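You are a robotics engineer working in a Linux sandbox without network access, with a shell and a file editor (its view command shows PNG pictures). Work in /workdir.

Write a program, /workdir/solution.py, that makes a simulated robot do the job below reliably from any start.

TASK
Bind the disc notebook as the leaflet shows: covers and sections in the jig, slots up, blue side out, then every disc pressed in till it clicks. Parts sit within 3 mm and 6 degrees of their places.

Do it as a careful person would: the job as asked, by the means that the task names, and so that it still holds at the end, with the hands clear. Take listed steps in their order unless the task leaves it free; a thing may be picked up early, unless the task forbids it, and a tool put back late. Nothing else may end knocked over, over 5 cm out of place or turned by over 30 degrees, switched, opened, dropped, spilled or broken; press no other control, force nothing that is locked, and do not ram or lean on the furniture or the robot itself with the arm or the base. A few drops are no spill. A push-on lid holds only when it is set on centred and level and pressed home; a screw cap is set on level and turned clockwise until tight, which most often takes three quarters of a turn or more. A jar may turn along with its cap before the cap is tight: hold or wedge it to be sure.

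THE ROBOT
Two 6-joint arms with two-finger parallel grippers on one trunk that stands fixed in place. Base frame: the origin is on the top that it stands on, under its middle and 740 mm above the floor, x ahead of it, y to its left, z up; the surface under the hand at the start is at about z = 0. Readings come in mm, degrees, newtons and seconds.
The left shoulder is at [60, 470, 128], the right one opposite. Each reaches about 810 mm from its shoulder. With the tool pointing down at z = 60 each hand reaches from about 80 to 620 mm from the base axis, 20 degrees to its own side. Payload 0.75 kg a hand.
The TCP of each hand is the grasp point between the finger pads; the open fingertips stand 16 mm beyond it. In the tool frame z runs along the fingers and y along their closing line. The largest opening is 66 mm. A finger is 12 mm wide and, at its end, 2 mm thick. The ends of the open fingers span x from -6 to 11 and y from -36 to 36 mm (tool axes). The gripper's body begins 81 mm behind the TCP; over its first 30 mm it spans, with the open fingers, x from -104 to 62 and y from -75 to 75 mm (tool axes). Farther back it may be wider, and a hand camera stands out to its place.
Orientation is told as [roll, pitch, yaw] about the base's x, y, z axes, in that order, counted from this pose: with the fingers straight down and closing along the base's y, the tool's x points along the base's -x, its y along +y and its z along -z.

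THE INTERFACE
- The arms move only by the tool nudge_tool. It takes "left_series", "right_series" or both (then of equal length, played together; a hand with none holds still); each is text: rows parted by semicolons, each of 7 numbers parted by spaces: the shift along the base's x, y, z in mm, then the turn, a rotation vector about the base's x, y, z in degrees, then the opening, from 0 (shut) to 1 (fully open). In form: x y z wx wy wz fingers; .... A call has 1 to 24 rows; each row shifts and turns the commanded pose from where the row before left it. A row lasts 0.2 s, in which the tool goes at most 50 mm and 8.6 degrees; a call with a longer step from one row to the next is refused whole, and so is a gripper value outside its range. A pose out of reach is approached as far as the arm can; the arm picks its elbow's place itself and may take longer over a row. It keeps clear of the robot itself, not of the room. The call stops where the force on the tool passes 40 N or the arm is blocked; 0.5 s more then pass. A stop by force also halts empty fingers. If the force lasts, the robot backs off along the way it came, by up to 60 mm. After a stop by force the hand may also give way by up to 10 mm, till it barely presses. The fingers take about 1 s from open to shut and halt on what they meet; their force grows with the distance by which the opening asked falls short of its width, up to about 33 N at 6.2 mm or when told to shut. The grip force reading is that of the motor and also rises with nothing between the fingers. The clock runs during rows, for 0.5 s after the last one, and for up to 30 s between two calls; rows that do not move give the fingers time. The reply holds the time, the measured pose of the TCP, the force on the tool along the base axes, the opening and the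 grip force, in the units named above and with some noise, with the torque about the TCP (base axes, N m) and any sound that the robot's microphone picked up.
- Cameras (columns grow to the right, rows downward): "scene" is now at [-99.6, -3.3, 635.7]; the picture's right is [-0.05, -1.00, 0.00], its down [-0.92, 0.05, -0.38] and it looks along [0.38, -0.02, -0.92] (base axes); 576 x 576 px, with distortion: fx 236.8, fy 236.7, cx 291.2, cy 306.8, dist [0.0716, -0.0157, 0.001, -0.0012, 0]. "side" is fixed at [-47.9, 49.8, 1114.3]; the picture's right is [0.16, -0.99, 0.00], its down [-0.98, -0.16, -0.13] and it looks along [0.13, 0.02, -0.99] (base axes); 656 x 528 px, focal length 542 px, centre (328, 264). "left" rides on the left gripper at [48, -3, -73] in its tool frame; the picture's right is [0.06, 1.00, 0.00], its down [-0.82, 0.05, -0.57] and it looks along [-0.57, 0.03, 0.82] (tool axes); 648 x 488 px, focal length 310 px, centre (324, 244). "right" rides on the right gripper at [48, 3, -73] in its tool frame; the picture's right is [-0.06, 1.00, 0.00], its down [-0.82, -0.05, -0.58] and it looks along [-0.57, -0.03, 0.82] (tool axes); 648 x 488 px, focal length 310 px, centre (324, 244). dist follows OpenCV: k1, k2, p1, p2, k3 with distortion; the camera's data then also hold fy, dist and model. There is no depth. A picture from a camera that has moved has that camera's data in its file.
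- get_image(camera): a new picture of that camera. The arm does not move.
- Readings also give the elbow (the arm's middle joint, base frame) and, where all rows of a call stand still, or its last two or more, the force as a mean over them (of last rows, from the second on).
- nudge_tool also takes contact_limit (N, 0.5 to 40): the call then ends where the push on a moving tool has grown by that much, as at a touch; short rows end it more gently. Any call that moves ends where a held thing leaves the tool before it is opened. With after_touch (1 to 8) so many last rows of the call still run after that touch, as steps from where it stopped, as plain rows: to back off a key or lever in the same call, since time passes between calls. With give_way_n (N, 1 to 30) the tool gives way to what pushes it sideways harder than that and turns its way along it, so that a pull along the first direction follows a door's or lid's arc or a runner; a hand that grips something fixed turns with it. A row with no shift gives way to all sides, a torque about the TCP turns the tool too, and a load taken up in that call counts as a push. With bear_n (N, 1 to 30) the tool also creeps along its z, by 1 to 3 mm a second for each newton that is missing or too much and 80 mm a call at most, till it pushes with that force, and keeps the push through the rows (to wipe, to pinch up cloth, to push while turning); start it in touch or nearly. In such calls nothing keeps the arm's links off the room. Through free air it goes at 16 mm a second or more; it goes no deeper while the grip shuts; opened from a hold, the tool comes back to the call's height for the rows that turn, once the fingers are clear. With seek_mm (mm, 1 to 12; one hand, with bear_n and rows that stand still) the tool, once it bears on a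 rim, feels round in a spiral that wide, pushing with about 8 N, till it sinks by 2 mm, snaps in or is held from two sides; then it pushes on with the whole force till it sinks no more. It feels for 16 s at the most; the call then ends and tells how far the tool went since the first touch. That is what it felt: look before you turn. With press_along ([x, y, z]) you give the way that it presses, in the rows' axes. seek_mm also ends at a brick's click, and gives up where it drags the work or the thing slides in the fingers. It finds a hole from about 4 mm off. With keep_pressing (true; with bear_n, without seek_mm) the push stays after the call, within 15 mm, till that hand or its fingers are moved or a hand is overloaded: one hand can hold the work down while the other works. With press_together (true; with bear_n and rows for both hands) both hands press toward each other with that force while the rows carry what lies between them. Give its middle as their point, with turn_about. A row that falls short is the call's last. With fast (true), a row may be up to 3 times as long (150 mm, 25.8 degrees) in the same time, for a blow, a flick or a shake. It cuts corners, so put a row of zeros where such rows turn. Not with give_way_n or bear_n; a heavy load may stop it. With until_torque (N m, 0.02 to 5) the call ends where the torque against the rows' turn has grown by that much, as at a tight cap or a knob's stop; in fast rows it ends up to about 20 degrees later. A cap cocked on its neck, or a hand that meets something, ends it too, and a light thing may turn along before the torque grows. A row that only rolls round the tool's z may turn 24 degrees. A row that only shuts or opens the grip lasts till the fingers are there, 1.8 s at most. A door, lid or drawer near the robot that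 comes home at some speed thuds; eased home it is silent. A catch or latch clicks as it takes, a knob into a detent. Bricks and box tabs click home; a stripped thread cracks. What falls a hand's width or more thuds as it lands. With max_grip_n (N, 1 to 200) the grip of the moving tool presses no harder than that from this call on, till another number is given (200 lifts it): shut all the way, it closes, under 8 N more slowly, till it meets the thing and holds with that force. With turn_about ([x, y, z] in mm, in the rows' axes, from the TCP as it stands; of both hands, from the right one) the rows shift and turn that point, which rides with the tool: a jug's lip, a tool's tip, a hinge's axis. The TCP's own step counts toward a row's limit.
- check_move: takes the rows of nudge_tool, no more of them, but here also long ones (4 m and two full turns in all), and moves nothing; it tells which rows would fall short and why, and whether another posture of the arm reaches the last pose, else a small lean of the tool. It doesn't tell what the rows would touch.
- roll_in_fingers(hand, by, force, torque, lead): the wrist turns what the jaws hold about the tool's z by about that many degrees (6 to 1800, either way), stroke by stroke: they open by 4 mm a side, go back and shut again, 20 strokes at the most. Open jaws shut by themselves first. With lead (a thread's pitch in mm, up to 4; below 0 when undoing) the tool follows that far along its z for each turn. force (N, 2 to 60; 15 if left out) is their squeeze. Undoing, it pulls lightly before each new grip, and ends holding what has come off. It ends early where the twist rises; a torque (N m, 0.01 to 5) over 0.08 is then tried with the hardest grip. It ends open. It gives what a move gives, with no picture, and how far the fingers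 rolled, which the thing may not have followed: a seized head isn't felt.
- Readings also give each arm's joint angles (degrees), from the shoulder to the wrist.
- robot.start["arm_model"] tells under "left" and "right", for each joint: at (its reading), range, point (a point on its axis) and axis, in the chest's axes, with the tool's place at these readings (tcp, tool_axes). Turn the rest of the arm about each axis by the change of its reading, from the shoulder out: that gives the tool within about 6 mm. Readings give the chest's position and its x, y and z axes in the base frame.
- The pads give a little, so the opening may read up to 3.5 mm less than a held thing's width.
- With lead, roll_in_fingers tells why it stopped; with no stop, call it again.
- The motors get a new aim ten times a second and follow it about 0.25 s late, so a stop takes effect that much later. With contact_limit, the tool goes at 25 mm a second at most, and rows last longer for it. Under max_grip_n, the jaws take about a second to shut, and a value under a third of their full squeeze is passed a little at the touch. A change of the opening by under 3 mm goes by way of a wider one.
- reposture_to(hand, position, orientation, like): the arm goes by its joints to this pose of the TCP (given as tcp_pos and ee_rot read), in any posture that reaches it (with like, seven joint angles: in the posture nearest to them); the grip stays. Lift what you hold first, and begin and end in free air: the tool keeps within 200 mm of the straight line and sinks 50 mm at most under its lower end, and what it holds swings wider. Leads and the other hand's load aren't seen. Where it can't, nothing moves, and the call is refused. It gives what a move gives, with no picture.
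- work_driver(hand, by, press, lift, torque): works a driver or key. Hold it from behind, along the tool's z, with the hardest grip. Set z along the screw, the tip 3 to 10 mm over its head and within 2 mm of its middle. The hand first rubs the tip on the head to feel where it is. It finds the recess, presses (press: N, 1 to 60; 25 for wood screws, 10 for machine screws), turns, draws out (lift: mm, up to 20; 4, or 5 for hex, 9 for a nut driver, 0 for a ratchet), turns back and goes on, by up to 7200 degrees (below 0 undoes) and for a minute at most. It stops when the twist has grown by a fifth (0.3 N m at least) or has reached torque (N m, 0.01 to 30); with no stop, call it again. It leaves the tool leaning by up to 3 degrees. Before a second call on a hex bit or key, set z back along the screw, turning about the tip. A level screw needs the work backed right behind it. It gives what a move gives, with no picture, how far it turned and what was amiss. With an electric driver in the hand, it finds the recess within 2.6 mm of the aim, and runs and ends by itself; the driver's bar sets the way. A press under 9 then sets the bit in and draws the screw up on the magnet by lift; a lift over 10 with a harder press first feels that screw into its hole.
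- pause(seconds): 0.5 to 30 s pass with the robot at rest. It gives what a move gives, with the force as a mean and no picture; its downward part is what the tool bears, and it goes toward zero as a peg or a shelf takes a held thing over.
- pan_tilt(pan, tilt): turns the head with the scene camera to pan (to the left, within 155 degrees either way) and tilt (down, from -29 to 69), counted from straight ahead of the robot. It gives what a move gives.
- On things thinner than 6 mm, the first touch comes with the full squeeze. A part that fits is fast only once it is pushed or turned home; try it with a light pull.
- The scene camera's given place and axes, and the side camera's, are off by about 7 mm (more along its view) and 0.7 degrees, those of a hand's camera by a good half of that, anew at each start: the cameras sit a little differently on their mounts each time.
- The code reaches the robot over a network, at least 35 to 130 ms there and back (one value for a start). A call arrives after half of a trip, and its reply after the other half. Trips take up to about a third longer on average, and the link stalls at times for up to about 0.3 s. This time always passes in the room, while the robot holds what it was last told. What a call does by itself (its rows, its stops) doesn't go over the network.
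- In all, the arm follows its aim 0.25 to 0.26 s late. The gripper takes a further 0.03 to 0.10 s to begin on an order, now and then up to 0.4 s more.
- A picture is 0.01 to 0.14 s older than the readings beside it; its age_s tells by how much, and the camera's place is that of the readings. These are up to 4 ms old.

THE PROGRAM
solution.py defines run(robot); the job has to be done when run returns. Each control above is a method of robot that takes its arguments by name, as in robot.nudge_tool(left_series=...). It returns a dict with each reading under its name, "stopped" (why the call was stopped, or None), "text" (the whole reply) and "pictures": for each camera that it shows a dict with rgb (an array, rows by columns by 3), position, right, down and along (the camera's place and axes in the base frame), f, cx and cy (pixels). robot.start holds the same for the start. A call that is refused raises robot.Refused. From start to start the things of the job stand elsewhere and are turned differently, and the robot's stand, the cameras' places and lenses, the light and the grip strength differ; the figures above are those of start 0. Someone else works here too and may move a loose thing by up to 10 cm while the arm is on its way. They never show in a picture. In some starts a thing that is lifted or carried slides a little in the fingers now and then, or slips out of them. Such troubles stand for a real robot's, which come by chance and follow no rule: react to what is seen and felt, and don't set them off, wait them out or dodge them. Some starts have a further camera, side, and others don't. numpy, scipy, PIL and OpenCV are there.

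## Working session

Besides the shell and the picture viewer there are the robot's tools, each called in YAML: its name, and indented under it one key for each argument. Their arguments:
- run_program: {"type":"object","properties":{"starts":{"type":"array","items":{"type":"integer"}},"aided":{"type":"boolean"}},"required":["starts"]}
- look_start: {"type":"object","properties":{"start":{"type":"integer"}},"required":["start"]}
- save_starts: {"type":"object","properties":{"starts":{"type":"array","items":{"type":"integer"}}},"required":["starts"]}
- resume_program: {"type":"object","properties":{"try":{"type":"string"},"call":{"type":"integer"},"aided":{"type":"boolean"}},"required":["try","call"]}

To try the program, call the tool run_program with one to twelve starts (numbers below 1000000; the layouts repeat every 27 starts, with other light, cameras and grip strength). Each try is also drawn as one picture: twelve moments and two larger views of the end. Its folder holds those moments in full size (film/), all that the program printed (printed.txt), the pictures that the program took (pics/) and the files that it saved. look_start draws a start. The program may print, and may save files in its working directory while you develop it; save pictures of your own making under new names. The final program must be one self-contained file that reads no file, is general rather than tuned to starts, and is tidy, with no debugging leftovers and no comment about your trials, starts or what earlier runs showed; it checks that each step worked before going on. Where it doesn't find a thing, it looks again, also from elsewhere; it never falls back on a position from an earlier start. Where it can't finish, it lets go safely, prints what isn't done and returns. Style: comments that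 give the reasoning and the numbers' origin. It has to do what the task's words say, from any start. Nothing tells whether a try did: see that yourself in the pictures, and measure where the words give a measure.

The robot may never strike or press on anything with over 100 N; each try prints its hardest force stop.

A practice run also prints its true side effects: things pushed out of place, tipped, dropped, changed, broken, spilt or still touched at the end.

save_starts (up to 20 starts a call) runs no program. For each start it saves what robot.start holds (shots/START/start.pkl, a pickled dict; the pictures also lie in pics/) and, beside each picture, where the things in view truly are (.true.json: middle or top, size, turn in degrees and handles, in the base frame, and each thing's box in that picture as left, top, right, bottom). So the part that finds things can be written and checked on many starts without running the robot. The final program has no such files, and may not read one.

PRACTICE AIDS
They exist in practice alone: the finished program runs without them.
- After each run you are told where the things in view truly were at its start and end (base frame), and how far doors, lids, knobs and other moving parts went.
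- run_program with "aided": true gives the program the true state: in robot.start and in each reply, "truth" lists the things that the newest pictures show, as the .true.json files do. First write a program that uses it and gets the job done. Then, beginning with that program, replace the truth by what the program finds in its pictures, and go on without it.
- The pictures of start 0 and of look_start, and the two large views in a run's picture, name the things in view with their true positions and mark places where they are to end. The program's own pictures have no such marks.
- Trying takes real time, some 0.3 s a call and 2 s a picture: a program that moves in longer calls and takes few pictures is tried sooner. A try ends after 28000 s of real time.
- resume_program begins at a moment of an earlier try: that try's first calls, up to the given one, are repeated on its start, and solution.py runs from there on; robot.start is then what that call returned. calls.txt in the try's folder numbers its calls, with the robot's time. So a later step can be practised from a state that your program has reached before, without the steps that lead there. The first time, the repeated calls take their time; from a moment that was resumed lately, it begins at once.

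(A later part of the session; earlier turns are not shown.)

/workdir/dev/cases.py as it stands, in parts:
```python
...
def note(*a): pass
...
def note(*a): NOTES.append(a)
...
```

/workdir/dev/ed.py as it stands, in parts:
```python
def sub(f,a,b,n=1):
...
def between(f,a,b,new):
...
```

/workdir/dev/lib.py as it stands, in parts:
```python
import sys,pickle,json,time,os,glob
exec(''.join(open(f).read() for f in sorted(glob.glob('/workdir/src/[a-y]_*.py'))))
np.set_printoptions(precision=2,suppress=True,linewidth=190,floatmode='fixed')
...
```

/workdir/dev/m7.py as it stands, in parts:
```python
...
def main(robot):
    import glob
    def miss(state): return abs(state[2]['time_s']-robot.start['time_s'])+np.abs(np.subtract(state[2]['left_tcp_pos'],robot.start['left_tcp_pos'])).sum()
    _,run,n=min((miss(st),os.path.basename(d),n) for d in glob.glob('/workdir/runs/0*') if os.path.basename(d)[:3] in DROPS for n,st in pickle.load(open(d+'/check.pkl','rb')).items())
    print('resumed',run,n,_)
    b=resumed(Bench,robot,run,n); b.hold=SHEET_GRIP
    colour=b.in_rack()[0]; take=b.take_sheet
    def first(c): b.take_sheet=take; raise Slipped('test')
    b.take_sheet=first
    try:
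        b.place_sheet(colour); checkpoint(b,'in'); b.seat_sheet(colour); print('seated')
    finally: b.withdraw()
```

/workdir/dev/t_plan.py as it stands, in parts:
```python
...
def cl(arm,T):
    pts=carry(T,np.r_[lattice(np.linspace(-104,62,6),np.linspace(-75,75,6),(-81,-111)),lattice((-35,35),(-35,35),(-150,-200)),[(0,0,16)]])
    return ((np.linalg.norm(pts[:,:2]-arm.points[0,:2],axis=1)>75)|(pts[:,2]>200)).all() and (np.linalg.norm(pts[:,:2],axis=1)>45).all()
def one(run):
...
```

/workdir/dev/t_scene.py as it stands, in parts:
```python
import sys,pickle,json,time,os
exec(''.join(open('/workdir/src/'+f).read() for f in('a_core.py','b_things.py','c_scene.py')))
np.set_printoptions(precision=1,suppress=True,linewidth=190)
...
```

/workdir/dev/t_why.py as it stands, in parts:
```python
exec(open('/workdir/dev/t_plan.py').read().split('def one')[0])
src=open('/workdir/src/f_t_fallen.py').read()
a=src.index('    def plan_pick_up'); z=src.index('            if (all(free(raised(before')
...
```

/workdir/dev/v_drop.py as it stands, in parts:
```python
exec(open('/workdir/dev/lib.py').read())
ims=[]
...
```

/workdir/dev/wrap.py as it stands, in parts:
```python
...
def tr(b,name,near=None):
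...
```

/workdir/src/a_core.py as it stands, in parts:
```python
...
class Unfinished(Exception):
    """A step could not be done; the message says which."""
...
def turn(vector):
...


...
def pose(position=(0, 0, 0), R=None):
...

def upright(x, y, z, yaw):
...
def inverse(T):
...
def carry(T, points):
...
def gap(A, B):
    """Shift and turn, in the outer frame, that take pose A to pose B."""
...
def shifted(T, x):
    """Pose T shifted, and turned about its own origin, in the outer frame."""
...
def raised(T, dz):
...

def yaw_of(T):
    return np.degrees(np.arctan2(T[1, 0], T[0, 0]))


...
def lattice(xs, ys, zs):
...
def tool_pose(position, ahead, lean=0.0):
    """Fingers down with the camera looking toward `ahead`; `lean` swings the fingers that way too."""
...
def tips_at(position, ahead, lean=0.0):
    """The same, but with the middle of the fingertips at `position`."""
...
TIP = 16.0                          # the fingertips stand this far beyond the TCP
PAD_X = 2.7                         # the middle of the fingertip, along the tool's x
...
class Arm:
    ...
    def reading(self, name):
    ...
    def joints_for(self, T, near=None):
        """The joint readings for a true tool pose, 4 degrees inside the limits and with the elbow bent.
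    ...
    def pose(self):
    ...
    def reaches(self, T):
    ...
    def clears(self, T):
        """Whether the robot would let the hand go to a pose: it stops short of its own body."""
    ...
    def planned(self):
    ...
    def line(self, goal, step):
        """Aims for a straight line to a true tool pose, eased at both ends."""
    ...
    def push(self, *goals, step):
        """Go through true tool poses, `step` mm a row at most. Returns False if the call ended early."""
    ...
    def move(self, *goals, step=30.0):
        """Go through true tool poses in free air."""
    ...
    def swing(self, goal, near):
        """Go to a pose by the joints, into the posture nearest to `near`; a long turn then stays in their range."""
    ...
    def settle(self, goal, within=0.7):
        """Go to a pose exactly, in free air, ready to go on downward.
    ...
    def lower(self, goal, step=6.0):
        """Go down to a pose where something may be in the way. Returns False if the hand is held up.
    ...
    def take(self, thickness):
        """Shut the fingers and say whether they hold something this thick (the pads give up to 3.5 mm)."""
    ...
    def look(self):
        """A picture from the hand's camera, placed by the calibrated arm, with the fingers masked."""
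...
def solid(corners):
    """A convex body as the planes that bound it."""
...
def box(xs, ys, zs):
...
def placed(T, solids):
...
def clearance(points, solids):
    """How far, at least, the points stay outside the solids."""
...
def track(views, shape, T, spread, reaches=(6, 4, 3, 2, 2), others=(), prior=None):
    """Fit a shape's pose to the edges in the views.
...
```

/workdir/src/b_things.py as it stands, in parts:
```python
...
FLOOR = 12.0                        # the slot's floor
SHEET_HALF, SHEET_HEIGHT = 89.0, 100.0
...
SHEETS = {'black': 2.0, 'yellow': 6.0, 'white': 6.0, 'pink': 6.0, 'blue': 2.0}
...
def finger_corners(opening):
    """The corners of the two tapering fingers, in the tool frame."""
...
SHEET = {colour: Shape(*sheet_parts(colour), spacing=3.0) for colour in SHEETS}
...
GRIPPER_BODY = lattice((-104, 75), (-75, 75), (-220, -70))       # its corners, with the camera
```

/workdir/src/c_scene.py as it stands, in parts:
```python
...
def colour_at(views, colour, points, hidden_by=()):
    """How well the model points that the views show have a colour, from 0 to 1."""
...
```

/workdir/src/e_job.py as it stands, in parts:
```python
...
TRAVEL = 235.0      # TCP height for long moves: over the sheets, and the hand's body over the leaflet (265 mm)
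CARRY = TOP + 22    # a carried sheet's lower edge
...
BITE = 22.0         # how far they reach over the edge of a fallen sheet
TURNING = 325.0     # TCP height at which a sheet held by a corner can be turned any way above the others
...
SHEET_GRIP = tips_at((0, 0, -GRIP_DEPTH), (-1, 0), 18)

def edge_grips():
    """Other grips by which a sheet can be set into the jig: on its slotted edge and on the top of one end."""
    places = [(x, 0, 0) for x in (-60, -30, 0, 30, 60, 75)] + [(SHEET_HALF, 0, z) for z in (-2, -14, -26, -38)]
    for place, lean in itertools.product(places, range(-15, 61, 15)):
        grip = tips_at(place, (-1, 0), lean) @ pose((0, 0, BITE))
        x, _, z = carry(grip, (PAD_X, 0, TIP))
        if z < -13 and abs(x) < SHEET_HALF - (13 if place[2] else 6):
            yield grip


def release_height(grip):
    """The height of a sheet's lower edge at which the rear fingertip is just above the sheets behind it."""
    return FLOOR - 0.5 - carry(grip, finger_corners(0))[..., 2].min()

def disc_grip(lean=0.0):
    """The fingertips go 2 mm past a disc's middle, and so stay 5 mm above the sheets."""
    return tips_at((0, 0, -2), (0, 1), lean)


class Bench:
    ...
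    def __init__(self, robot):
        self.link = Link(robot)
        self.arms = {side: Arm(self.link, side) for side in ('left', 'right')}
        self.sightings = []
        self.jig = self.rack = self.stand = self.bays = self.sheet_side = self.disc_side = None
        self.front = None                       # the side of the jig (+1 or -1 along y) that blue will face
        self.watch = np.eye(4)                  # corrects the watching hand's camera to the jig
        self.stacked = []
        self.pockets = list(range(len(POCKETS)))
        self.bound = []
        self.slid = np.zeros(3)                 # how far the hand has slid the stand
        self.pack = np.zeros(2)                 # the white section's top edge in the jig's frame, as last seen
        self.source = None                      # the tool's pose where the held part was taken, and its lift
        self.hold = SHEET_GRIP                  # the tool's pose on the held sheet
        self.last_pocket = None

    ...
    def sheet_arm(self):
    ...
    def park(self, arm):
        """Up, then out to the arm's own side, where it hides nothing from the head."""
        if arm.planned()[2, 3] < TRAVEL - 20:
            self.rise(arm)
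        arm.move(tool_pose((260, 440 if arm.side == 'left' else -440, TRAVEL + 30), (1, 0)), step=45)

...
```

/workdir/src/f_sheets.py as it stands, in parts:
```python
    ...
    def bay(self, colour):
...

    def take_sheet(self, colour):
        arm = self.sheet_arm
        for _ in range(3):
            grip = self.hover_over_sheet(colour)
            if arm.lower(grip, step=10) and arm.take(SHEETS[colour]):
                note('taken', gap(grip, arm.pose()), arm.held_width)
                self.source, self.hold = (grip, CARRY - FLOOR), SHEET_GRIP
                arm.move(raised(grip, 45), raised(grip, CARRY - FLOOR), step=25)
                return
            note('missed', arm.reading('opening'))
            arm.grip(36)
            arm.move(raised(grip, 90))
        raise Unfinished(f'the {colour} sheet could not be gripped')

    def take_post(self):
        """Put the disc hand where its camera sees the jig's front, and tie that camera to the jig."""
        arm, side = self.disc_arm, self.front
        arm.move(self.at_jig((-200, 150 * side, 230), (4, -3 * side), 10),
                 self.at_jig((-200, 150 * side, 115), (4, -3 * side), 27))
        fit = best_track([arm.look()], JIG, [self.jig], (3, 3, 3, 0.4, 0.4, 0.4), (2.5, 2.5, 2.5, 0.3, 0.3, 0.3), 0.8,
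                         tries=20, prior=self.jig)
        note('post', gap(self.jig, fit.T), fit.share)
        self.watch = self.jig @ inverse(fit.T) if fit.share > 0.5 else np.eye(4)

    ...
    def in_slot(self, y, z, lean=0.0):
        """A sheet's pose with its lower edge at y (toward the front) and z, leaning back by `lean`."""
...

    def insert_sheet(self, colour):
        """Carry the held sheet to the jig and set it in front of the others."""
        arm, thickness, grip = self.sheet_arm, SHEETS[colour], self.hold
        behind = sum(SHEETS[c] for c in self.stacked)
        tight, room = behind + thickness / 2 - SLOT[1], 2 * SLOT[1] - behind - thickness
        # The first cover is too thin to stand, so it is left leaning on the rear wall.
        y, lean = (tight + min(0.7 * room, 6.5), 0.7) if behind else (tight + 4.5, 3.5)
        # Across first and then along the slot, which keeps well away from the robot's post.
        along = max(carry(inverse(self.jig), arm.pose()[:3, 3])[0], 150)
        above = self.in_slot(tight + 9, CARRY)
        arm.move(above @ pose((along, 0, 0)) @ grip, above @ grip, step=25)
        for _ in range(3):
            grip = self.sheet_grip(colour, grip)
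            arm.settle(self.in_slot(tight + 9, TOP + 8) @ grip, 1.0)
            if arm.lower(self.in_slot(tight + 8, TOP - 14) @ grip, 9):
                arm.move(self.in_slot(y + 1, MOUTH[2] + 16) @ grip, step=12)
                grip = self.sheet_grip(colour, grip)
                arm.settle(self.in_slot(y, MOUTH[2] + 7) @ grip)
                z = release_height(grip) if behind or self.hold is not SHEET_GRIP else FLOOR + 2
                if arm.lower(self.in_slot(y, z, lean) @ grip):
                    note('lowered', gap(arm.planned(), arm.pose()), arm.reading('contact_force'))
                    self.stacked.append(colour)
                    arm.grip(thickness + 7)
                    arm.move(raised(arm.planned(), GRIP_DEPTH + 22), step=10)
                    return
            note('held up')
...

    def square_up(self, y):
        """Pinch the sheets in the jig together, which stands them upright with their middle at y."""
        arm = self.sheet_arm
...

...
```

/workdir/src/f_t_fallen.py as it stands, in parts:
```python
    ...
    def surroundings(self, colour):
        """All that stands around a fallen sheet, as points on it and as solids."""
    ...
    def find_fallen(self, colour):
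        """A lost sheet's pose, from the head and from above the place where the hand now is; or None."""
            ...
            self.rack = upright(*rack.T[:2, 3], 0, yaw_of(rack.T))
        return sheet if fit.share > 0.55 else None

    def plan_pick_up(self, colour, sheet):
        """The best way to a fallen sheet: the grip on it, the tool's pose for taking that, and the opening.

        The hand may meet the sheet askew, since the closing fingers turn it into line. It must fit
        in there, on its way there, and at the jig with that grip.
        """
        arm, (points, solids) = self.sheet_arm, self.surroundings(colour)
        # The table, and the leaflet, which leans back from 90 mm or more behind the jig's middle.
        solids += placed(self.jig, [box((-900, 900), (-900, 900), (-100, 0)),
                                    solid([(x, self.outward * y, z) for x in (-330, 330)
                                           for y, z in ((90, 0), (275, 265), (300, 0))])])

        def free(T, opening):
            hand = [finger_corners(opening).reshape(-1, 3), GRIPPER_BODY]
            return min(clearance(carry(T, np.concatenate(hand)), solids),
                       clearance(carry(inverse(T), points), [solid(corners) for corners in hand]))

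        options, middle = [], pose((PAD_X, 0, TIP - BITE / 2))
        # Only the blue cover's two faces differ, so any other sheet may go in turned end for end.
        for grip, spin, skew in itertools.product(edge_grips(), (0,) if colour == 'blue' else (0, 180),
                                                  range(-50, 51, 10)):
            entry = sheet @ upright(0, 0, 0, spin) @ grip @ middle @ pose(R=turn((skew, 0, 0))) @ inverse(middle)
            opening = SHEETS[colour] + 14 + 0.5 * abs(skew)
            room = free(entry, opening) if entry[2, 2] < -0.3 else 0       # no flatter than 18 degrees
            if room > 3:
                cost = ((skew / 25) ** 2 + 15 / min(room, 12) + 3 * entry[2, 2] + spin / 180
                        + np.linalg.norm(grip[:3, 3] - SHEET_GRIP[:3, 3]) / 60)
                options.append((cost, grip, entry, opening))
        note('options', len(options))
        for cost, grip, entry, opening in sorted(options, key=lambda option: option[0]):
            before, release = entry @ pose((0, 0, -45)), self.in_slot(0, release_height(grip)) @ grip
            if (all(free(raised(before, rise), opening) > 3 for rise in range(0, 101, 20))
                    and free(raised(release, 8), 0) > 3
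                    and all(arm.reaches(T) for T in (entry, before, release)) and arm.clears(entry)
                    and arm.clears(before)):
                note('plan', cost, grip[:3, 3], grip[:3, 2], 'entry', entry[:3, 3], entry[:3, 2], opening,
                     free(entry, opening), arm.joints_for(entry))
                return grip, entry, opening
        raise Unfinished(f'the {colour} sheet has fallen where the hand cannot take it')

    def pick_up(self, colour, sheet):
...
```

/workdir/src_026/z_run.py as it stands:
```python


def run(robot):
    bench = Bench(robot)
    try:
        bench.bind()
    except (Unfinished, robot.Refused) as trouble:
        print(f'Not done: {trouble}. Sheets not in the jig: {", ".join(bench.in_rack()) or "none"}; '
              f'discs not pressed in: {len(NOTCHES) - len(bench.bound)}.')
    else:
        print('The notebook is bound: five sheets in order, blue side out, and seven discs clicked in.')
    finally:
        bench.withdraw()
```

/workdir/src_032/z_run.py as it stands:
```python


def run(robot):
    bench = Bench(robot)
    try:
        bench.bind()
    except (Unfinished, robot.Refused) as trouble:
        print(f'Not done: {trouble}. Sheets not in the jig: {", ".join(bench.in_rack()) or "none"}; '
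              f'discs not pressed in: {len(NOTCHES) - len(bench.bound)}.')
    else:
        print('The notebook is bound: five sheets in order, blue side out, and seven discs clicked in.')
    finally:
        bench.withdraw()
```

View /workdir/pics/z.png

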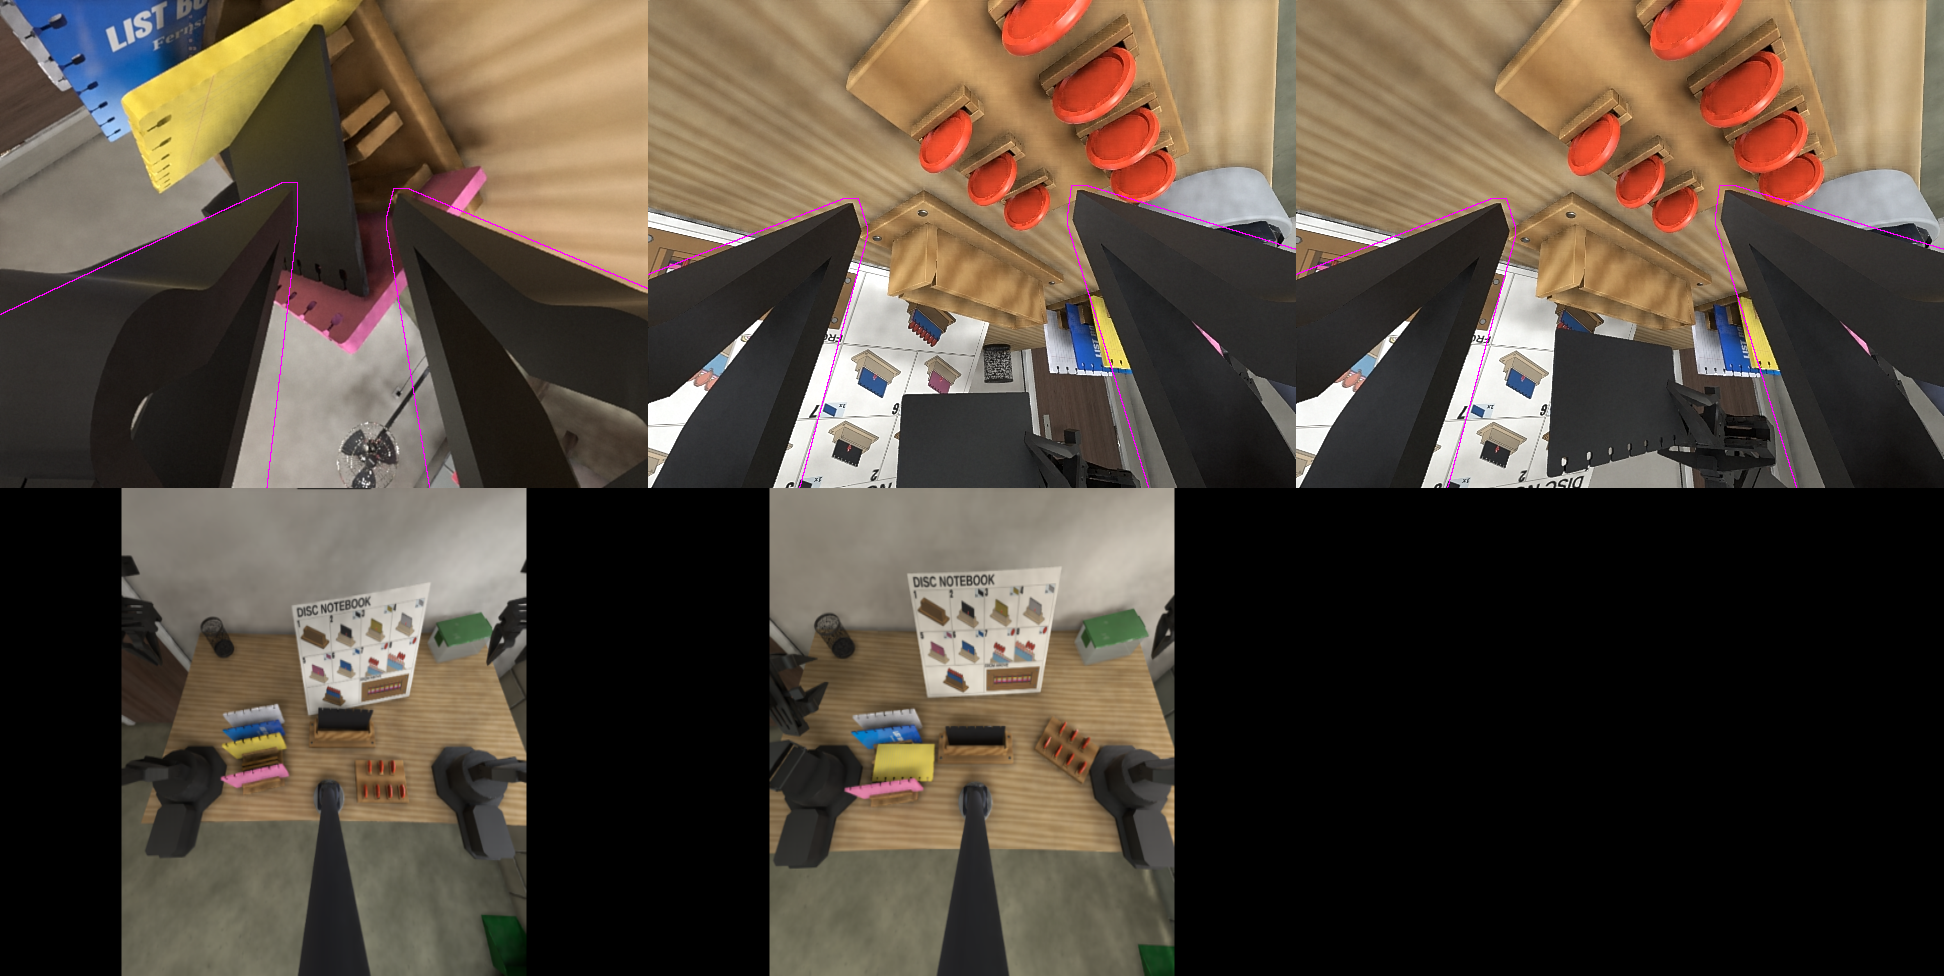

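```bash
cd /workdir && cp src_032/f_sheets.py /tmp/f_old.py && python3 - <<'E'
exec(open('dev/ed.py').read())
# insertion goes back to the proven form
old=open('/tmp/f_old.py').read(); new=open('src/f_sheets.py').read()
a,z='    def take_sheet(','    def take_post('
new=new[:new.index(a)]+old[old.index(a):old.index(z)]+new[new.index(z):]
a,z='    def insert_sheet(','    def square_up('
new=new[:new.index(a)]+old[old.index(a):old.index(z)]+new[new.index(z):]
open('src/f_sheets.py','w').write(new)
between('e_job.py','def edge_grips','def disc_grip','''def edge_grips():
    """Grips on a fallen sheet, along its slotted edge and down one end, each with its lean."""
    places = ([(x, 0, 0) for x in (-75, -60, -30, 0, 30, 60, 75)]
              + [(SHEET_HALF, 0, z) for z in (-2, -15, -30, -50, -70, -85, -98)])
    for place, lean in itertools.product(places, range(-30, 136, 15)):
        grip = tips_at(place, (-1, 0), lean) @ pose((0, 0, BITE))
        x, _, z = carry(grip, (PAD_X, 0, TIP))
        if -90 < z < -13 and abs(x) < SHEET_HALF - 13:
            yield grip, lean


''')
sub('e_job.py',"        self.hold = SHEET_GRIP                  # the tool's pose on the held sheet\n","")
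between('f_t_fallen.py',"    def plan_pick_up",None,'''    def plan_pick_up(self, colour, sheet):
        """The best way to take a fallen sheet: the grip on it, its lean, the tool's pose and the opening.

        The hand may meet the sheet askew, since the closing fingers turn it into line.
        """
        arm, (points, solids) = self.sheet_arm, self.surroundings(colour)
        # The table, and the leaflet, which leans back from 90 mm or more behind the jig's middle.
        solids += placed(self.jig, [box((-900, 900), (-900, 900), (-100, 0)),
                                    solid([(x, self.outward * y, z) for x in (-330, 330)
                                           for y, z in ((90, 0), (275, 265), (300, 0))])])

        def free(T, opening):
            hand = [finger_corners(opening).reshape(-1, 3), GRIPPER_BODY]
            return min(clearance(carry(T, np.concatenate(hand)), solids),
                       clearance(carry(inverse(T), points), [solid(corners) for corners in hand]))

        def off_post(T):
            """The robot does not keep its forearm off the head's post, so the wrist stays before or beside that."""
            x, y, _ = carry(T, (0, 0, -200))
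            return np.hypot(max(x, 0), max(y * np.sign(arm.points[0, 1]), 0)) > 75

        options, middle = [], pose((PAD_X, 0, TIP - BITE / 2))
        # Only the blue cover's two faces differ, so any other sheet may go in turned end for end.
        for (grip, lean), spin, skew in itertools.product(edge_grips(), (0,) if colour == 'blue' else (0, 180),
                                                          range(-50, 51, 10)):
            entry = sheet @ upright(0, 0, 0, spin) @ grip @ middle @ pose(R=turn((skew, 0, 0))) @ inverse(middle)
            opening = SHEETS[colour] + 14 + 0.5 * abs(skew)
            room = free(entry, opening) if entry[2, 2] < -0.3 and off_post(entry) else 0
            if room > 3:
                # In line with the sheet, with room to spare, from above and near the usual grip.
                cost = ((skew / 25) ** 2 + 15 / min(room, 12) + 3 * entry[2, 2] + spin / 360
                        + np.linalg.norm(grip[:3, 3] - SHEET_GRIP[:3, 3]) / 100)
                options.append((cost, grip, lean, entry, opening))
        note('options', len(options))
        for cost, grip, lean, entry, opening in sorted(options, key=lambda option: option[0]):
            before = entry @ pose((0, 0, -45))
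            if (off_post(before) and all(free(raised(before, rise), opening) > 3 for rise in range(0, 101, 20))
                    and all(arm.reaches(T) and arm.clears(T) for T in (entry, before))):
                note('plan', cost, carry(grip, (PAD_X, 0, TIP)), lean, 'entry', entry[:3, 3], entry[:3, 2], opening,
                     free(entry, opening), arm.joints_for(entry))
                return grip, lean, entry, opening
        raise Unfinished(f'the {colour} sheet has fallen where the hand cannot take it')

    def pick_up(self, colour, sheet, entry):
        """Close the open fingers on a fallen sheet, and lift it high above the rest. The hand may end empty."""
        arm, before = self.sheet_arm, entry @ pose((0, 0, -45))
        posture, opening = arm.joints_for(entry), arm.opening
        arm.move(at_height(arm.planned(), TURNING))
        arm.swing(at_height(before, TURNING), posture)
        arm.move(raised(before, 60))
        if arm.lower(before, 10):
            arm.settle(before, 1.5)
            # The calibration holds less well for a tipped hand, so its own camera has the last word.
            fit = track([arm.look()], SHEET[colour], sheet, (3, 3, 3, 1, 1, 1), (12, 8, 6, 4, 3, 2),
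                        self.surroundings(colour)[1])
            note('last look', gap(sheet, fit.T), fit.share)
            if fit.share > 0.5:
                entry = fit.T @ inverse(sheet) @ entry
            # Until the sheet hangs free, it may stand askew between the pads and read as thicker.
            if arm.lower(entry) and arm.grip(0) > 0.6:
                note('taken', gap(entry, arm.pose()), arm.reading('opening'))
                tr(self, colour)
                arm.held_width = min(arm.reading('opening'), SHEETS[colour] / 2)
            else:
                note('missed', gap(entry, arm.pose()), arm.reading('opening'))
                arm.grip(opening)
                arm.move(before, step=10)
        arm.move(raised(arm.planned(), 40), step=8)
        arm.move(at_height(arm.planned(), TURNING), step=20)

    def bare_spot(self, colour, view):
        """A pose for a sheet to stand on the bare table, in front of the sheet arm."""
        points, side = self.surroundings(colour)[0], np.sign(self.sheet_arm.points[0, 1])
        ground = lattice(np.arange(-100, 101, 10), np.arange(-40, 41, 10), [-SHEET_HEIGHT])

        def merit(T):
            room = clearance(carry(inverse(T), points), [box((-SHEET_HALF, 250), (-40, 40), (-200, 200))])
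            return min(room / 50, 1) + colour_at([view], 'wood', carry(T, ground))
        return max((upright(x, side * y, SHEET_HEIGHT, yaw_of(self.jig))
                    for x in (290, 260, 320) for y in (430, 400, 460)), key=lambda T: round(merit(T), 1))

    def regrip(self, colour, grip, lean, spot):
        """Stand the held sheet on the table, and slide the barely open fingers along it to the usual grip.

        A hand that leans by over 45 degrees would meet the table. It then sets the sheet down on its
        far corner and goes on round that, while the sheet swivels between the pads.
        """
        arm, corner = self.sheet_arm, pose((-SHEET_HALF, 0, -SHEET_HEIGHT))
        pad, excess = pose((PAD_X, 0, TIP - 8)), max(lean - 45, 0)

        def pitched(angle):
            return (spot @ corner @ pose(R=turn((0, -angle, 0))) @ inverse(corner) @ grip
                    @ pad @ pose(R=turn((0, angle - excess, 0)) if False else turn((0, -(angle - excess) * -1, 0))) @ inverse(pad))
''')
E
python3 - <<'E'
exec(open('/workdir/dev/lib.py').read().replace("glob.glob('/workdir/src/[a-y]_*.py')","glob.glob('/workdir/src/[a-e]_*.py')"))
g=tips_at((67,0,-30),(-1,0),90); print(g)
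g2=pose(R=turn((0,-45,0)))@g; print(g2[:3,2]); print((g2@pose(R=turn((0,45,0))))[:3,2], g[:3,1])
E
```

```text
[[  0.00   0.00  -1.00  83.00]
 [  0.00  -1.00   0.00   0.00]
 [ -1.00   0.00  -0.00 -27.30]
 [  0.00   0.00   0.00   1.00]]
[-0.71  0.00 -0.71]
[-0.00  0.00 -1.00] [ 0.00 -1.00  0.00]
```

```bash
cd /workdir && python3 - <<'E'
exec(open('dev/ed.py').read())
between('f_t_fallen.py',"        arm, corner = self.sheet_arm, pose((-SHEET_HALF",None,'''        arm, corner = self.sheet_arm, pose((-SHEET_HALF, 0, -SHEET_HEIGHT))
        arc = [spot @ corner @ pose(R=turn((0, -pitch, 0))) @ inverse(corner) @ grip
               for pitch in np.linspace(max(lean - 45, 0), 0, 5)]
        arc = [shifted(arc[0], carry(T, (PAD_X, 0, TIP - 8)) - carry(arc[0], (PAD_X, 0, TIP - 8))) for T in arc]
        # The turn is made out in front of the arm, away from the robot's post.
        arm.move(pose((270, 0.5 * spot[1, 3], TURNING), arm.planned()[:3, :3]), step=25)
        arm.swing(at_height(arc[0], TURNING), arm.at)
        if not arm.held_width:
            return
        arm.move(raised(arc[0], 30), step=15)
        # 10 mm deeper than needed, since the sheet's place in the hand is not known any better.
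        arm.push(*(raised(T, -10) for T in arc), arc[-1], step=6)
        note('stood', gap(arc[-1], arm.pose()), arm.reading('contact_force'))
        arm.look(); tr(self, colour)
        arm.grip(SHEETS[colour] + 6)
        usual = spot @ SHEET_GRIP
        arm.move(at_height(arm.planned(), usual[2, 3]), usual, step=8)
        if arm.take(SHEETS[colour]):
            self.source = self.bay(colour) @ SHEET_GRIP, CARRY - FLOOR
        arm.look(); note('regripped', arm.reading('opening'), spot[:3, 3], yaw_of(spot)); tr(self, colour)
        arm.move(raised(usual, CARRY + 20), self.in_slot(0, CARRY + 20) @ pose((250, 0, 0)) @ SHEET_GRIP, step=25)

    def recover_sheet(self, colour):
        """Take a lost sheet up again, from its bay if it has dropped back in, or else from where it lies."""
        sheet, wide = self.find_fallen(colour)
        if sheet is None or np.abs(gap(np.eye(4), inverse(self.bay(colour)) @ sheet))[1:].max() < 8:
            self.take_post()
            self.take_sheet(colour)
            return
        grip, lean, entry, self.sheet_arm.opening = self.plan_pick_up(colour, sheet)
        self.source = entry, 100
        try:
            self.pick_up(colour, sheet, entry)
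            self.regrip(colour, grip, lean, self.bare_spot(colour, wide))
        except Blocked:
            raise Unfinished(f'the hand was stopped in taking up the fallen {colour} sheet') from None
        self.take_post()
''')
sub('f_t_fallen.py',"return sheet if fit.share > 0.55 else None","return sheet if fit.share > 0.55 else None, wide")
sub('a_core.py',"def yaw_of(T):","def at_height(T, z):\n    return raised(T, z - T[2, 3])\n\n\ndef yaw_of(T):")
sub('e_job.py',"""        arm.move(tool_pose((260, 440 if arm.side == 'left' else -440, TRAVEL + 30), (1, 0)), step=45)""",
"""        arm.swing(tool_pose((260, 440 if arm.side == 'left' else -440, TRAVEL + 30), (1, 0)), arm.at)""")
sub('/workdir/dev/m7.py',"b.take_sheet=take;","del b.take_sheet;")
sub('/workdir/dev/m7.py',"; b.hold=SHEET_GRIP","")
s=open('dev/t_plan.py').read()
s=s.replace(" and (np.linalg.norm(pts[:,:2],axis=1)>45).all()"," and (np.linalg.norm(pts[:,:2],axis=1)>30).all()")
open('dev/t_plan.py','w').write(s)
E
python3 dev/t_plan.py; dev/mk.sh dev/m7.py
```

```text
033_start100 black 43 0.7s options 652 plan -1.6 [-15.60   0.00 -15.60] 45 entry [205.70 117.50 130.80] [-0.00 -0.00 -1.00] 16.0 29.6 [ 66.80   6.50 100.60   3.30  70.50 -22.10]
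033_start101 black 61 0.6s options 46 plan 2.4 [ 69.90   0.00 -61.00] 60 entry [119.20 168.10  67.00] [ 0.10  0.80 -0.60] 31.0 10.4 [  85.30   30.30   92.20   -9.90  107.70 -135.10]
033_start102 yellow 90 0.4s options 0
033_start103 pink 31 0.7s options 227 plan 0.4 [ 64.00   0.00 -19.10] 30 entry [ 74.50 152.30  96.70] [-0.20  0.50 -0.80] 25.0 9.8 [ 83.40  20.60  94.90   5.60  99.30 150.30]
033_start105 pink 32 0.7s options 10 plan 5.4 [ 69.90   0.00 -81.00] 60 entry [153.80 274.80  63.80] [-0.20 -0.70 -0.70] 40.0 3.9 [  23.10  -20.90  159.70   62.80   53.90 -140.80]
033_start107 yellow 23 0.8s options 457 plan -1.4 [-19.00   0.00 -19.10] -30 entry [204.50 108.70 143.10] [-0.00  0.10 -1.00] 20.0 16.2 [ 69.60  12.80  90.30  -4.30  85.60 -18.80]
033_start108 pink 116 0.3s options 9 plan 3.9 [ 69.90   0.00 -87.00] 120 entry [199.50 290.90  46.90] [ 0.10 -0.70 -0.80] 40.0 6.2 [ 22.00 -23.00 162.70  70.40  38.20  10.40]
033_start110 yellow 68 0.9s options 50
033_start111 yellow 66 0.5s options 43 plan 1.4 [ 67.00   0.00 -30.00] 90 entry [139.10 214.90 102.00] [ 0.00 -0.70 -0.70] 35.0 11.8 [  56.40  -31.90  156.00   54.50   29.10 -130.20]
033_start112 blue 38 0.4s options 179 plan -0.9 [ 19.00   0.00 -19.10] 30 entry [249.50 192.10  91.40] [-0.10 -0.50 -0.80] 21.0 15.3 [ 39.70  -5.40 130.40  40.30  48.40 -32.20]
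```

```bash
cd /workdir; ls; ls src src_032 dev; wc -l src/*.py; cat dev/mk.sh; cat dev/m7.py
```

```text
__pycache__
dev
pics
runs
shots
solution.py
src
src_025
src_026
src_032
start0
dev:
aims.py
ba0.py
base.py
build.sh
cal1.pkl
cal1.py
cal2.pkl
cal2.py
cal3.py
cases.py
ed.py
fall.py
fallen.pkl
final.py
final_032.py
fing.py
fing2.py
fr.py
held.pkl
kin.py
lag.pkl
layouts.pkl
lib.py
m1.py
m2.py
m3.py
m4.py
m5.py
m6.py
m7.py
mk.sh
mkr.sh
mont.py
n.sh
sum.py
t_col.py
t_disc.py
t_face.py
t_fallen.py
t_fr.py
t_front.py
t_grasp.py
t_hand.py
t_held.py
t_jig.py
t_lag.py
t_lock.py
t_near.py
t_order.py
t_plan.py
t_post.py
t_rack.py
t_rack2.py
t_rackfit.py
t_reach.py
t_scale.py
t_scene.py
t_sheet.py
t_stand.py
t_stand2.py
t_survey.py
t_why.py
t_x.py
things.pkl
trk.py
unused.py
v1.py
v_drop.py
v_fall.py
v_rec.py
wrap.py
zoom.py

src:
a_core.py
b_things.py
c_scene.py
d_calib.py
e_job.py
f_sheets.py
f_t_fallen.py
g_discs.py
z_run.py

src_032:
a_core.py
b_things.py
c_scene.py
d_calib.py
e_job.py
f_sheets.py
g_discs.py
z_run.py
   546 src/a_core.py
   123 src/b_things.py
   341 src/c_scene.py
    86 src/d_calib.py
   152 src/e_job.py
   291 src/f_sheets.py
   173 src/f_t_fallen.py
   261 src/g_discs.py
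    13 src/z_run.py
  1986 total
#!/bin/bash
# usage: mk.sh main.py  -> development build in solution.py
cd /workdir; (cat src/[a-y]_*.py; sed 's/^def run(/def final_run(/' src/z_run.py; cat dev/wrap.py $1) > solution.py; python3 -m py_compile solution.py
DROPS=('033',)
def main(robot):
    import glob
    def miss(state): return abs(state[2]['time_s']-robot.start['time_s'])+np.abs(np.subtract(state[2]['left_tcp_pos'],robot.start['left_tcp_pos'])).sum()
    _,run,n=min((miss(st),os.path.basename(d),n) for d in glob.glob('/workdir/runs/0*') if os.path.basename(d)[:3] in DROPS for n,st in pickle.load(open(d+'/check.pkl','rb')).items())
    print('resumed',run,n,_)
    b=resumed(Bench,robot,run,n)
    colour=b.in_rack()[0]; take=b.take_sheet
    def first(c): del b.take_sheet; raise Slipped('test')
    b.take_sheet=first
    try:
        b.place_sheet(colour); checkpoint(b,'in'); b.seat_sheet(colour); print('seated')
    finally: b.withdraw()
```

```bash
cd /workdir; cat src/f_t_fallen.py
```

```text
    # -------------------------------------------------------- a fallen sheet

    def standing(self, colour):
        """The other sheets' poses, in the rack and in the jig."""
        middles = np.cumsum([SHEETS[c] for c in self.stacked]) - SLOT[1]
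        return {**{c: self.bay(c) for c in self.in_rack() if c != colour},
                **{c: self.in_slot(y - SHEETS[c] / 2 + 1, FLOOR) for c, y in zip(self.stacked, middles)}}

    def surroundings(self, colour):
        """All that stands around a fallen sheet, as points on it and as solids."""
        sheets = self.standing(colour)
        things = [(T, SHEET[c]) for c, T in sheets.items()] + [(self.rack, rack_shape(self.bays, [])), (self.jig, JIG)]
        points = [carry(T, shape.points) for T, shape in things] + [carry(T, FACE) for T in sheets.values()]
        return np.concatenate(points), [planes for T, shape in things for planes in placed(T, shape.solids)]

    def find_fallen(self, colour):
        """A lost sheet's pose, from the head and from above the place where the hand now is; or None."""
        arm, views = self.sheet_arm, []
        frame = upright(*(self.rack[:2, 3] + arm.planned()[:2, 3]) / 2, 0, yaw_of(self.rack))
        for each in self.arms.values():
            self.park(each)
        wide = next(self.head_views())
        arm.opening = FULL_OPENING
        for x, y in ((70, -75), (70, 0), (70, 75), (-50, 75), (-50, 0), (-50, -75)):
            goal = frame @ tool_pose((x, y, TRAVEL + 20), (-1, 0))
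            if arm.clears(goal):
                arm.move(goal)
                views.append(arm.look())
        _, solids = self.surroundings(colour)
        starts = fallen_sheet_candidates(views + [wide], colour, frame,
                                         [carry(T, FACE) for T in self.standing(colour).values()])
        fits = [best_track(views, SHEET[colour], [T], [10] * 6, (3, 3, 3, 3, 2, 2), 0.8, solids, tries=8)
                for T in starts[:6]]
        # Edges also fit where the colour does not, so the later candidates have to fit better.
        fit = fits[np.argmax([fit.share - 0.02 * rank for rank, fit in enumerate(fits)])]
        over = fit.T @ pose((0, 0, -SHEET_HEIGHT), turn((180, 0, 0)))
        sheet = max(fit.T, over, key=lambda T: notch_contrast(views, T, solids))
        note('fallen', carry(sheet, (0, 0, -50)), sheet[:3, 2], np.array([f.share for f in fits]),
             np.array([notch_contrast(views, T, solids) for T in (fit.T, over)]))
        tr(self, colour)
        # The fall may have jolted the rack.
        rack = best_track(views, rack_shape(self.bays, [c for c in self.in_rack() if c != colour]), [self.rack],
                          (6, 6, 0.7, 0.3, 0.3, 3), (8, 8, 0, 0, 0, 2), 0.6, placed(sheet, SHEET[colour].solids), 20)
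        note('jolt', gap(self.rack, rack.T), rack.share)
        if rack.share > 0.48:
            self.rack = upright(*rack.T[:2, 3], 0, yaw_of(rack.T))
        return sheet if fit.share > 0.55 else None, wide

    def plan_pick_up(self, colour, sheet):
        """The best way to take a fallen sheet: the grip on it, its lean, the tool's pose and the opening.

        The hand may meet the sheet askew, since the closing fingers turn it into line.
        """
        arm, (points, solids) = self.sheet_arm, self.surroundings(colour)
        # The table, and the leaflet, which leans back from 90 mm or more behind the jig's middle.
        solids += placed(self.jig, [box((-900, 900), (-900, 900), (-100, 0)),
                                    solid([(x, self.outward * y, z) for x in (-330, 330)
                                           for y, z in ((90, 0), (275, 265), (300, 0))])])

        def free(T, opening):
            hand = [finger_corners(opening).reshape(-1, 3), GRIPPER_BODY]
            return min(clearance(carry(T, np.concatenate(hand)), solids),
                       clearance(carry(inverse(T), points), [solid(corners) for corners in hand]))

        def off_post(T):
            """The robot does not keep its forearm off the head's post, so the wrist stays before or beside that."""
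            x, y, _ = carry(T, (0, 0, -200))
            return np.hypot(max(x, 0), max(y * np.sign(arm.points[0, 1]), 0)) > 75

        options, middle = [], pose((PAD_X, 0, TIP - BITE / 2))
        # Only the blue cover's two faces differ, so any other sheet may go in turned end for end.
        for (grip, lean), spin, skew in itertools.product(edge_grips(), (0,) if colour == 'blue' else (0, 180),
                                                          range(-50, 51, 10)):
            entry = sheet @ upright(0, 0, 0, spin) @ grip @ middle @ pose(R=turn((skew, 0, 0))) @ inverse(middle)
            opening = SHEETS[colour] + 14 + 0.5 * abs(skew)
            room = free(entry, opening) if entry[2, 2] < -0.3 and off_post(entry) else 0
            if room > 3:
                # In line with the sheet, with room to spare, from above and near the usual grip.
                cost = ((skew / 25) ** 2 + 15 / min(room, 12) + 3 * entry[2, 2] + spin / 360
                        + np.linalg.norm(grip[:3, 3] - SHEET_GRIP[:3, 3]) / 100)
                options.append((cost, grip, lean, entry, opening))
        note('options', len(options))
        for cost, grip, lean, entry, opening in sorted(options, key=lambda option: option[0]):
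            before = entry @ pose((0, 0, -45))
            if (off_post(before) and all(free(raised(before, rise), opening) > 3 for rise in range(0, 101, 20))
                    and all(arm.reaches(T) and arm.clears(T) for T in (entry, before))):
                note('plan', cost, carry(grip, (PAD_X, 0, TIP)), lean, 'entry', entry[:3, 3], entry[:3, 2], opening,
                     free(entry, opening), arm.joints_for(entry))
                return grip, lean, entry, opening
        raise Unfinished(f'the {colour} sheet has fallen where the hand cannot take it')

    def pick_up(self, colour, sheet, entry):
        """Close the open fingers on a fallen sheet, and lift it high above the rest. The hand may end empty."""
        arm, before = self.sheet_arm, entry @ pose((0, 0, -45))
        posture, opening = arm.joints_for(entry), arm.opening
        arm.move(at_height(arm.planned(), TURNING))
        arm.swing(at_height(before, TURNING), posture)
        arm.move(raised(before, 60))
        if arm.lower(before, 10):
            arm.settle(before, 1.5)
            # The calibration holds less well for a tipped hand, so its own camera has the last word.
            fit = track([arm.look()], SHEET[colour], sheet, (3, 3, 3, 1, 1, 1), (12, 8, 6, 4, 3, 2),
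                        self.surroundings(colour)[1])
            note('last look', gap(sheet, fit.T), fit.share)
            if fit.share > 0.5:
                entry = fit.T @ inverse(sheet) @ entry
            # Until the sheet hangs free, it may stand askew between the pads and read as thicker.
            if arm.lower(entry) and arm.grip(0) > 0.6:
                note('taken', gap(entry, arm.pose()), arm.reading('opening'))
                tr(self, colour)
                arm.held_width = min(arm.reading('opening'), SHEETS[colour] / 2)
            else:
                note('missed', gap(entry, arm.pose()), arm.reading('opening'))
                arm.grip(opening)
                arm.move(before, step=10)
        arm.move(raised(arm.planned(), 40), step=8)
        arm.move(at_height(arm.planned(), TURNING), step=20)

    def bare_spot(self, colour, view):
        """A pose for a sheet to stand on the bare table, in front of the sheet arm."""
        points, side = self.surroundings(colour)[0], np.sign(self.sheet_arm.points[0, 1])
        ground = lattice(np.arange(-100, 101, 10), np.arange(-40, 41, 10), [-SHEET_HEIGHT])

        def merit(T):
            room = clearance(carry(inverse(T), points), [box((-SHEET_HALF, 250), (-40, 40), (-200, 200))])
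            return min(room / 50, 1) + colour_at([view], 'wood', carry(T, ground))
        return max((upright(x, side * y, SHEET_HEIGHT, yaw_of(self.jig))
                    for x in (290, 260, 320) for y in (430, 400, 460)), key=lambda T: round(merit(T), 1))

    def regrip(self, colour, grip, lean, spot):
        """Stand the held sheet on the table, and slide the barely open fingers along it to the usual grip.

        A hand that leans by over 45 degrees would meet the table. It then sets the sheet down on its
        far corner and goes on round that, while the sheet swivels between the pads.
        """
        arm, corner = self.sheet_arm, pose((-SHEET_HALF, 0, -SHEET_HEIGHT))
        arc = [spot @ corner @ pose(R=turn((0, -pitch, 0))) @ inverse(corner) @ grip
               for pitch in np.linspace(max(lean - 45, 0), 0, 5)]
        arc = [shifted(arc[0], carry(T, (PAD_X, 0, TIP - 8)) - carry(arc[0], (PAD_X, 0, TIP - 8))) for T in arc]
        # The turn is made out in front of the arm, away from the robot's post.
        arm.move(pose((270, 0.5 * spot[1, 3], TURNING), arm.planned()[:3, :3]), step=25)
        arm.swing(at_height(arc[0], TURNING), arm.at)
        if not arm.held_width:
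            return
        arm.move(raised(arc[0], 30), step=15)
        # 10 mm deeper than needed, since the sheet's place in the hand is not known any better.
        arm.push(*(raised(T, -10) for T in arc), arc[-1], step=6)
        note('stood', gap(arc[-1], arm.pose()), arm.reading('contact_force'))
        arm.look(); tr(self, colour)
        arm.grip(SHEETS[colour] + 6)
        usual = spot @ SHEET_GRIP
        arm.move(at_height(arm.planned(), usual[2, 3]), usual, step=8)
        if arm.take(SHEETS[colour]):
            self.source = self.bay(colour) @ SHEET_GRIP, CARRY - FLOOR
        arm.look(); note('regripped', arm.reading('opening'), spot[:3, 3], yaw_of(spot)); tr(self, colour)
        arm.move(raised(usual, CARRY + 20), self.in_slot(0, CARRY + 20) @ pose((250, 0, 0)) @ SHEET_GRIP, step=25)

    def recover_sheet(self, colour):
        """Take a lost sheet up again, from its bay if it has dropped back in, or else from where it lies."""
        sheet, wide = self.find_fallen(colour)
        if sheet is None or np.abs(gap(np.eye(4), inverse(self.bay(colour)) @ sheet))[1:].max() < 8:
            self.take_post()
            self.take_sheet(colour)
            return
        grip, lean, entry, self.sheet_arm.opening = self.plan_pick_up(colour, sheet)
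        self.source = entry, 100
        try:
            self.pick_up(colour, sheet, entry)
            self.regrip(colour, grip, lean, self.bare_spot(colour, wide))
        except Blocked:
            raise Unfinished(f'the hand was stopped in taking up the fallen {colour} sheet') from None
        self.take_post()
```

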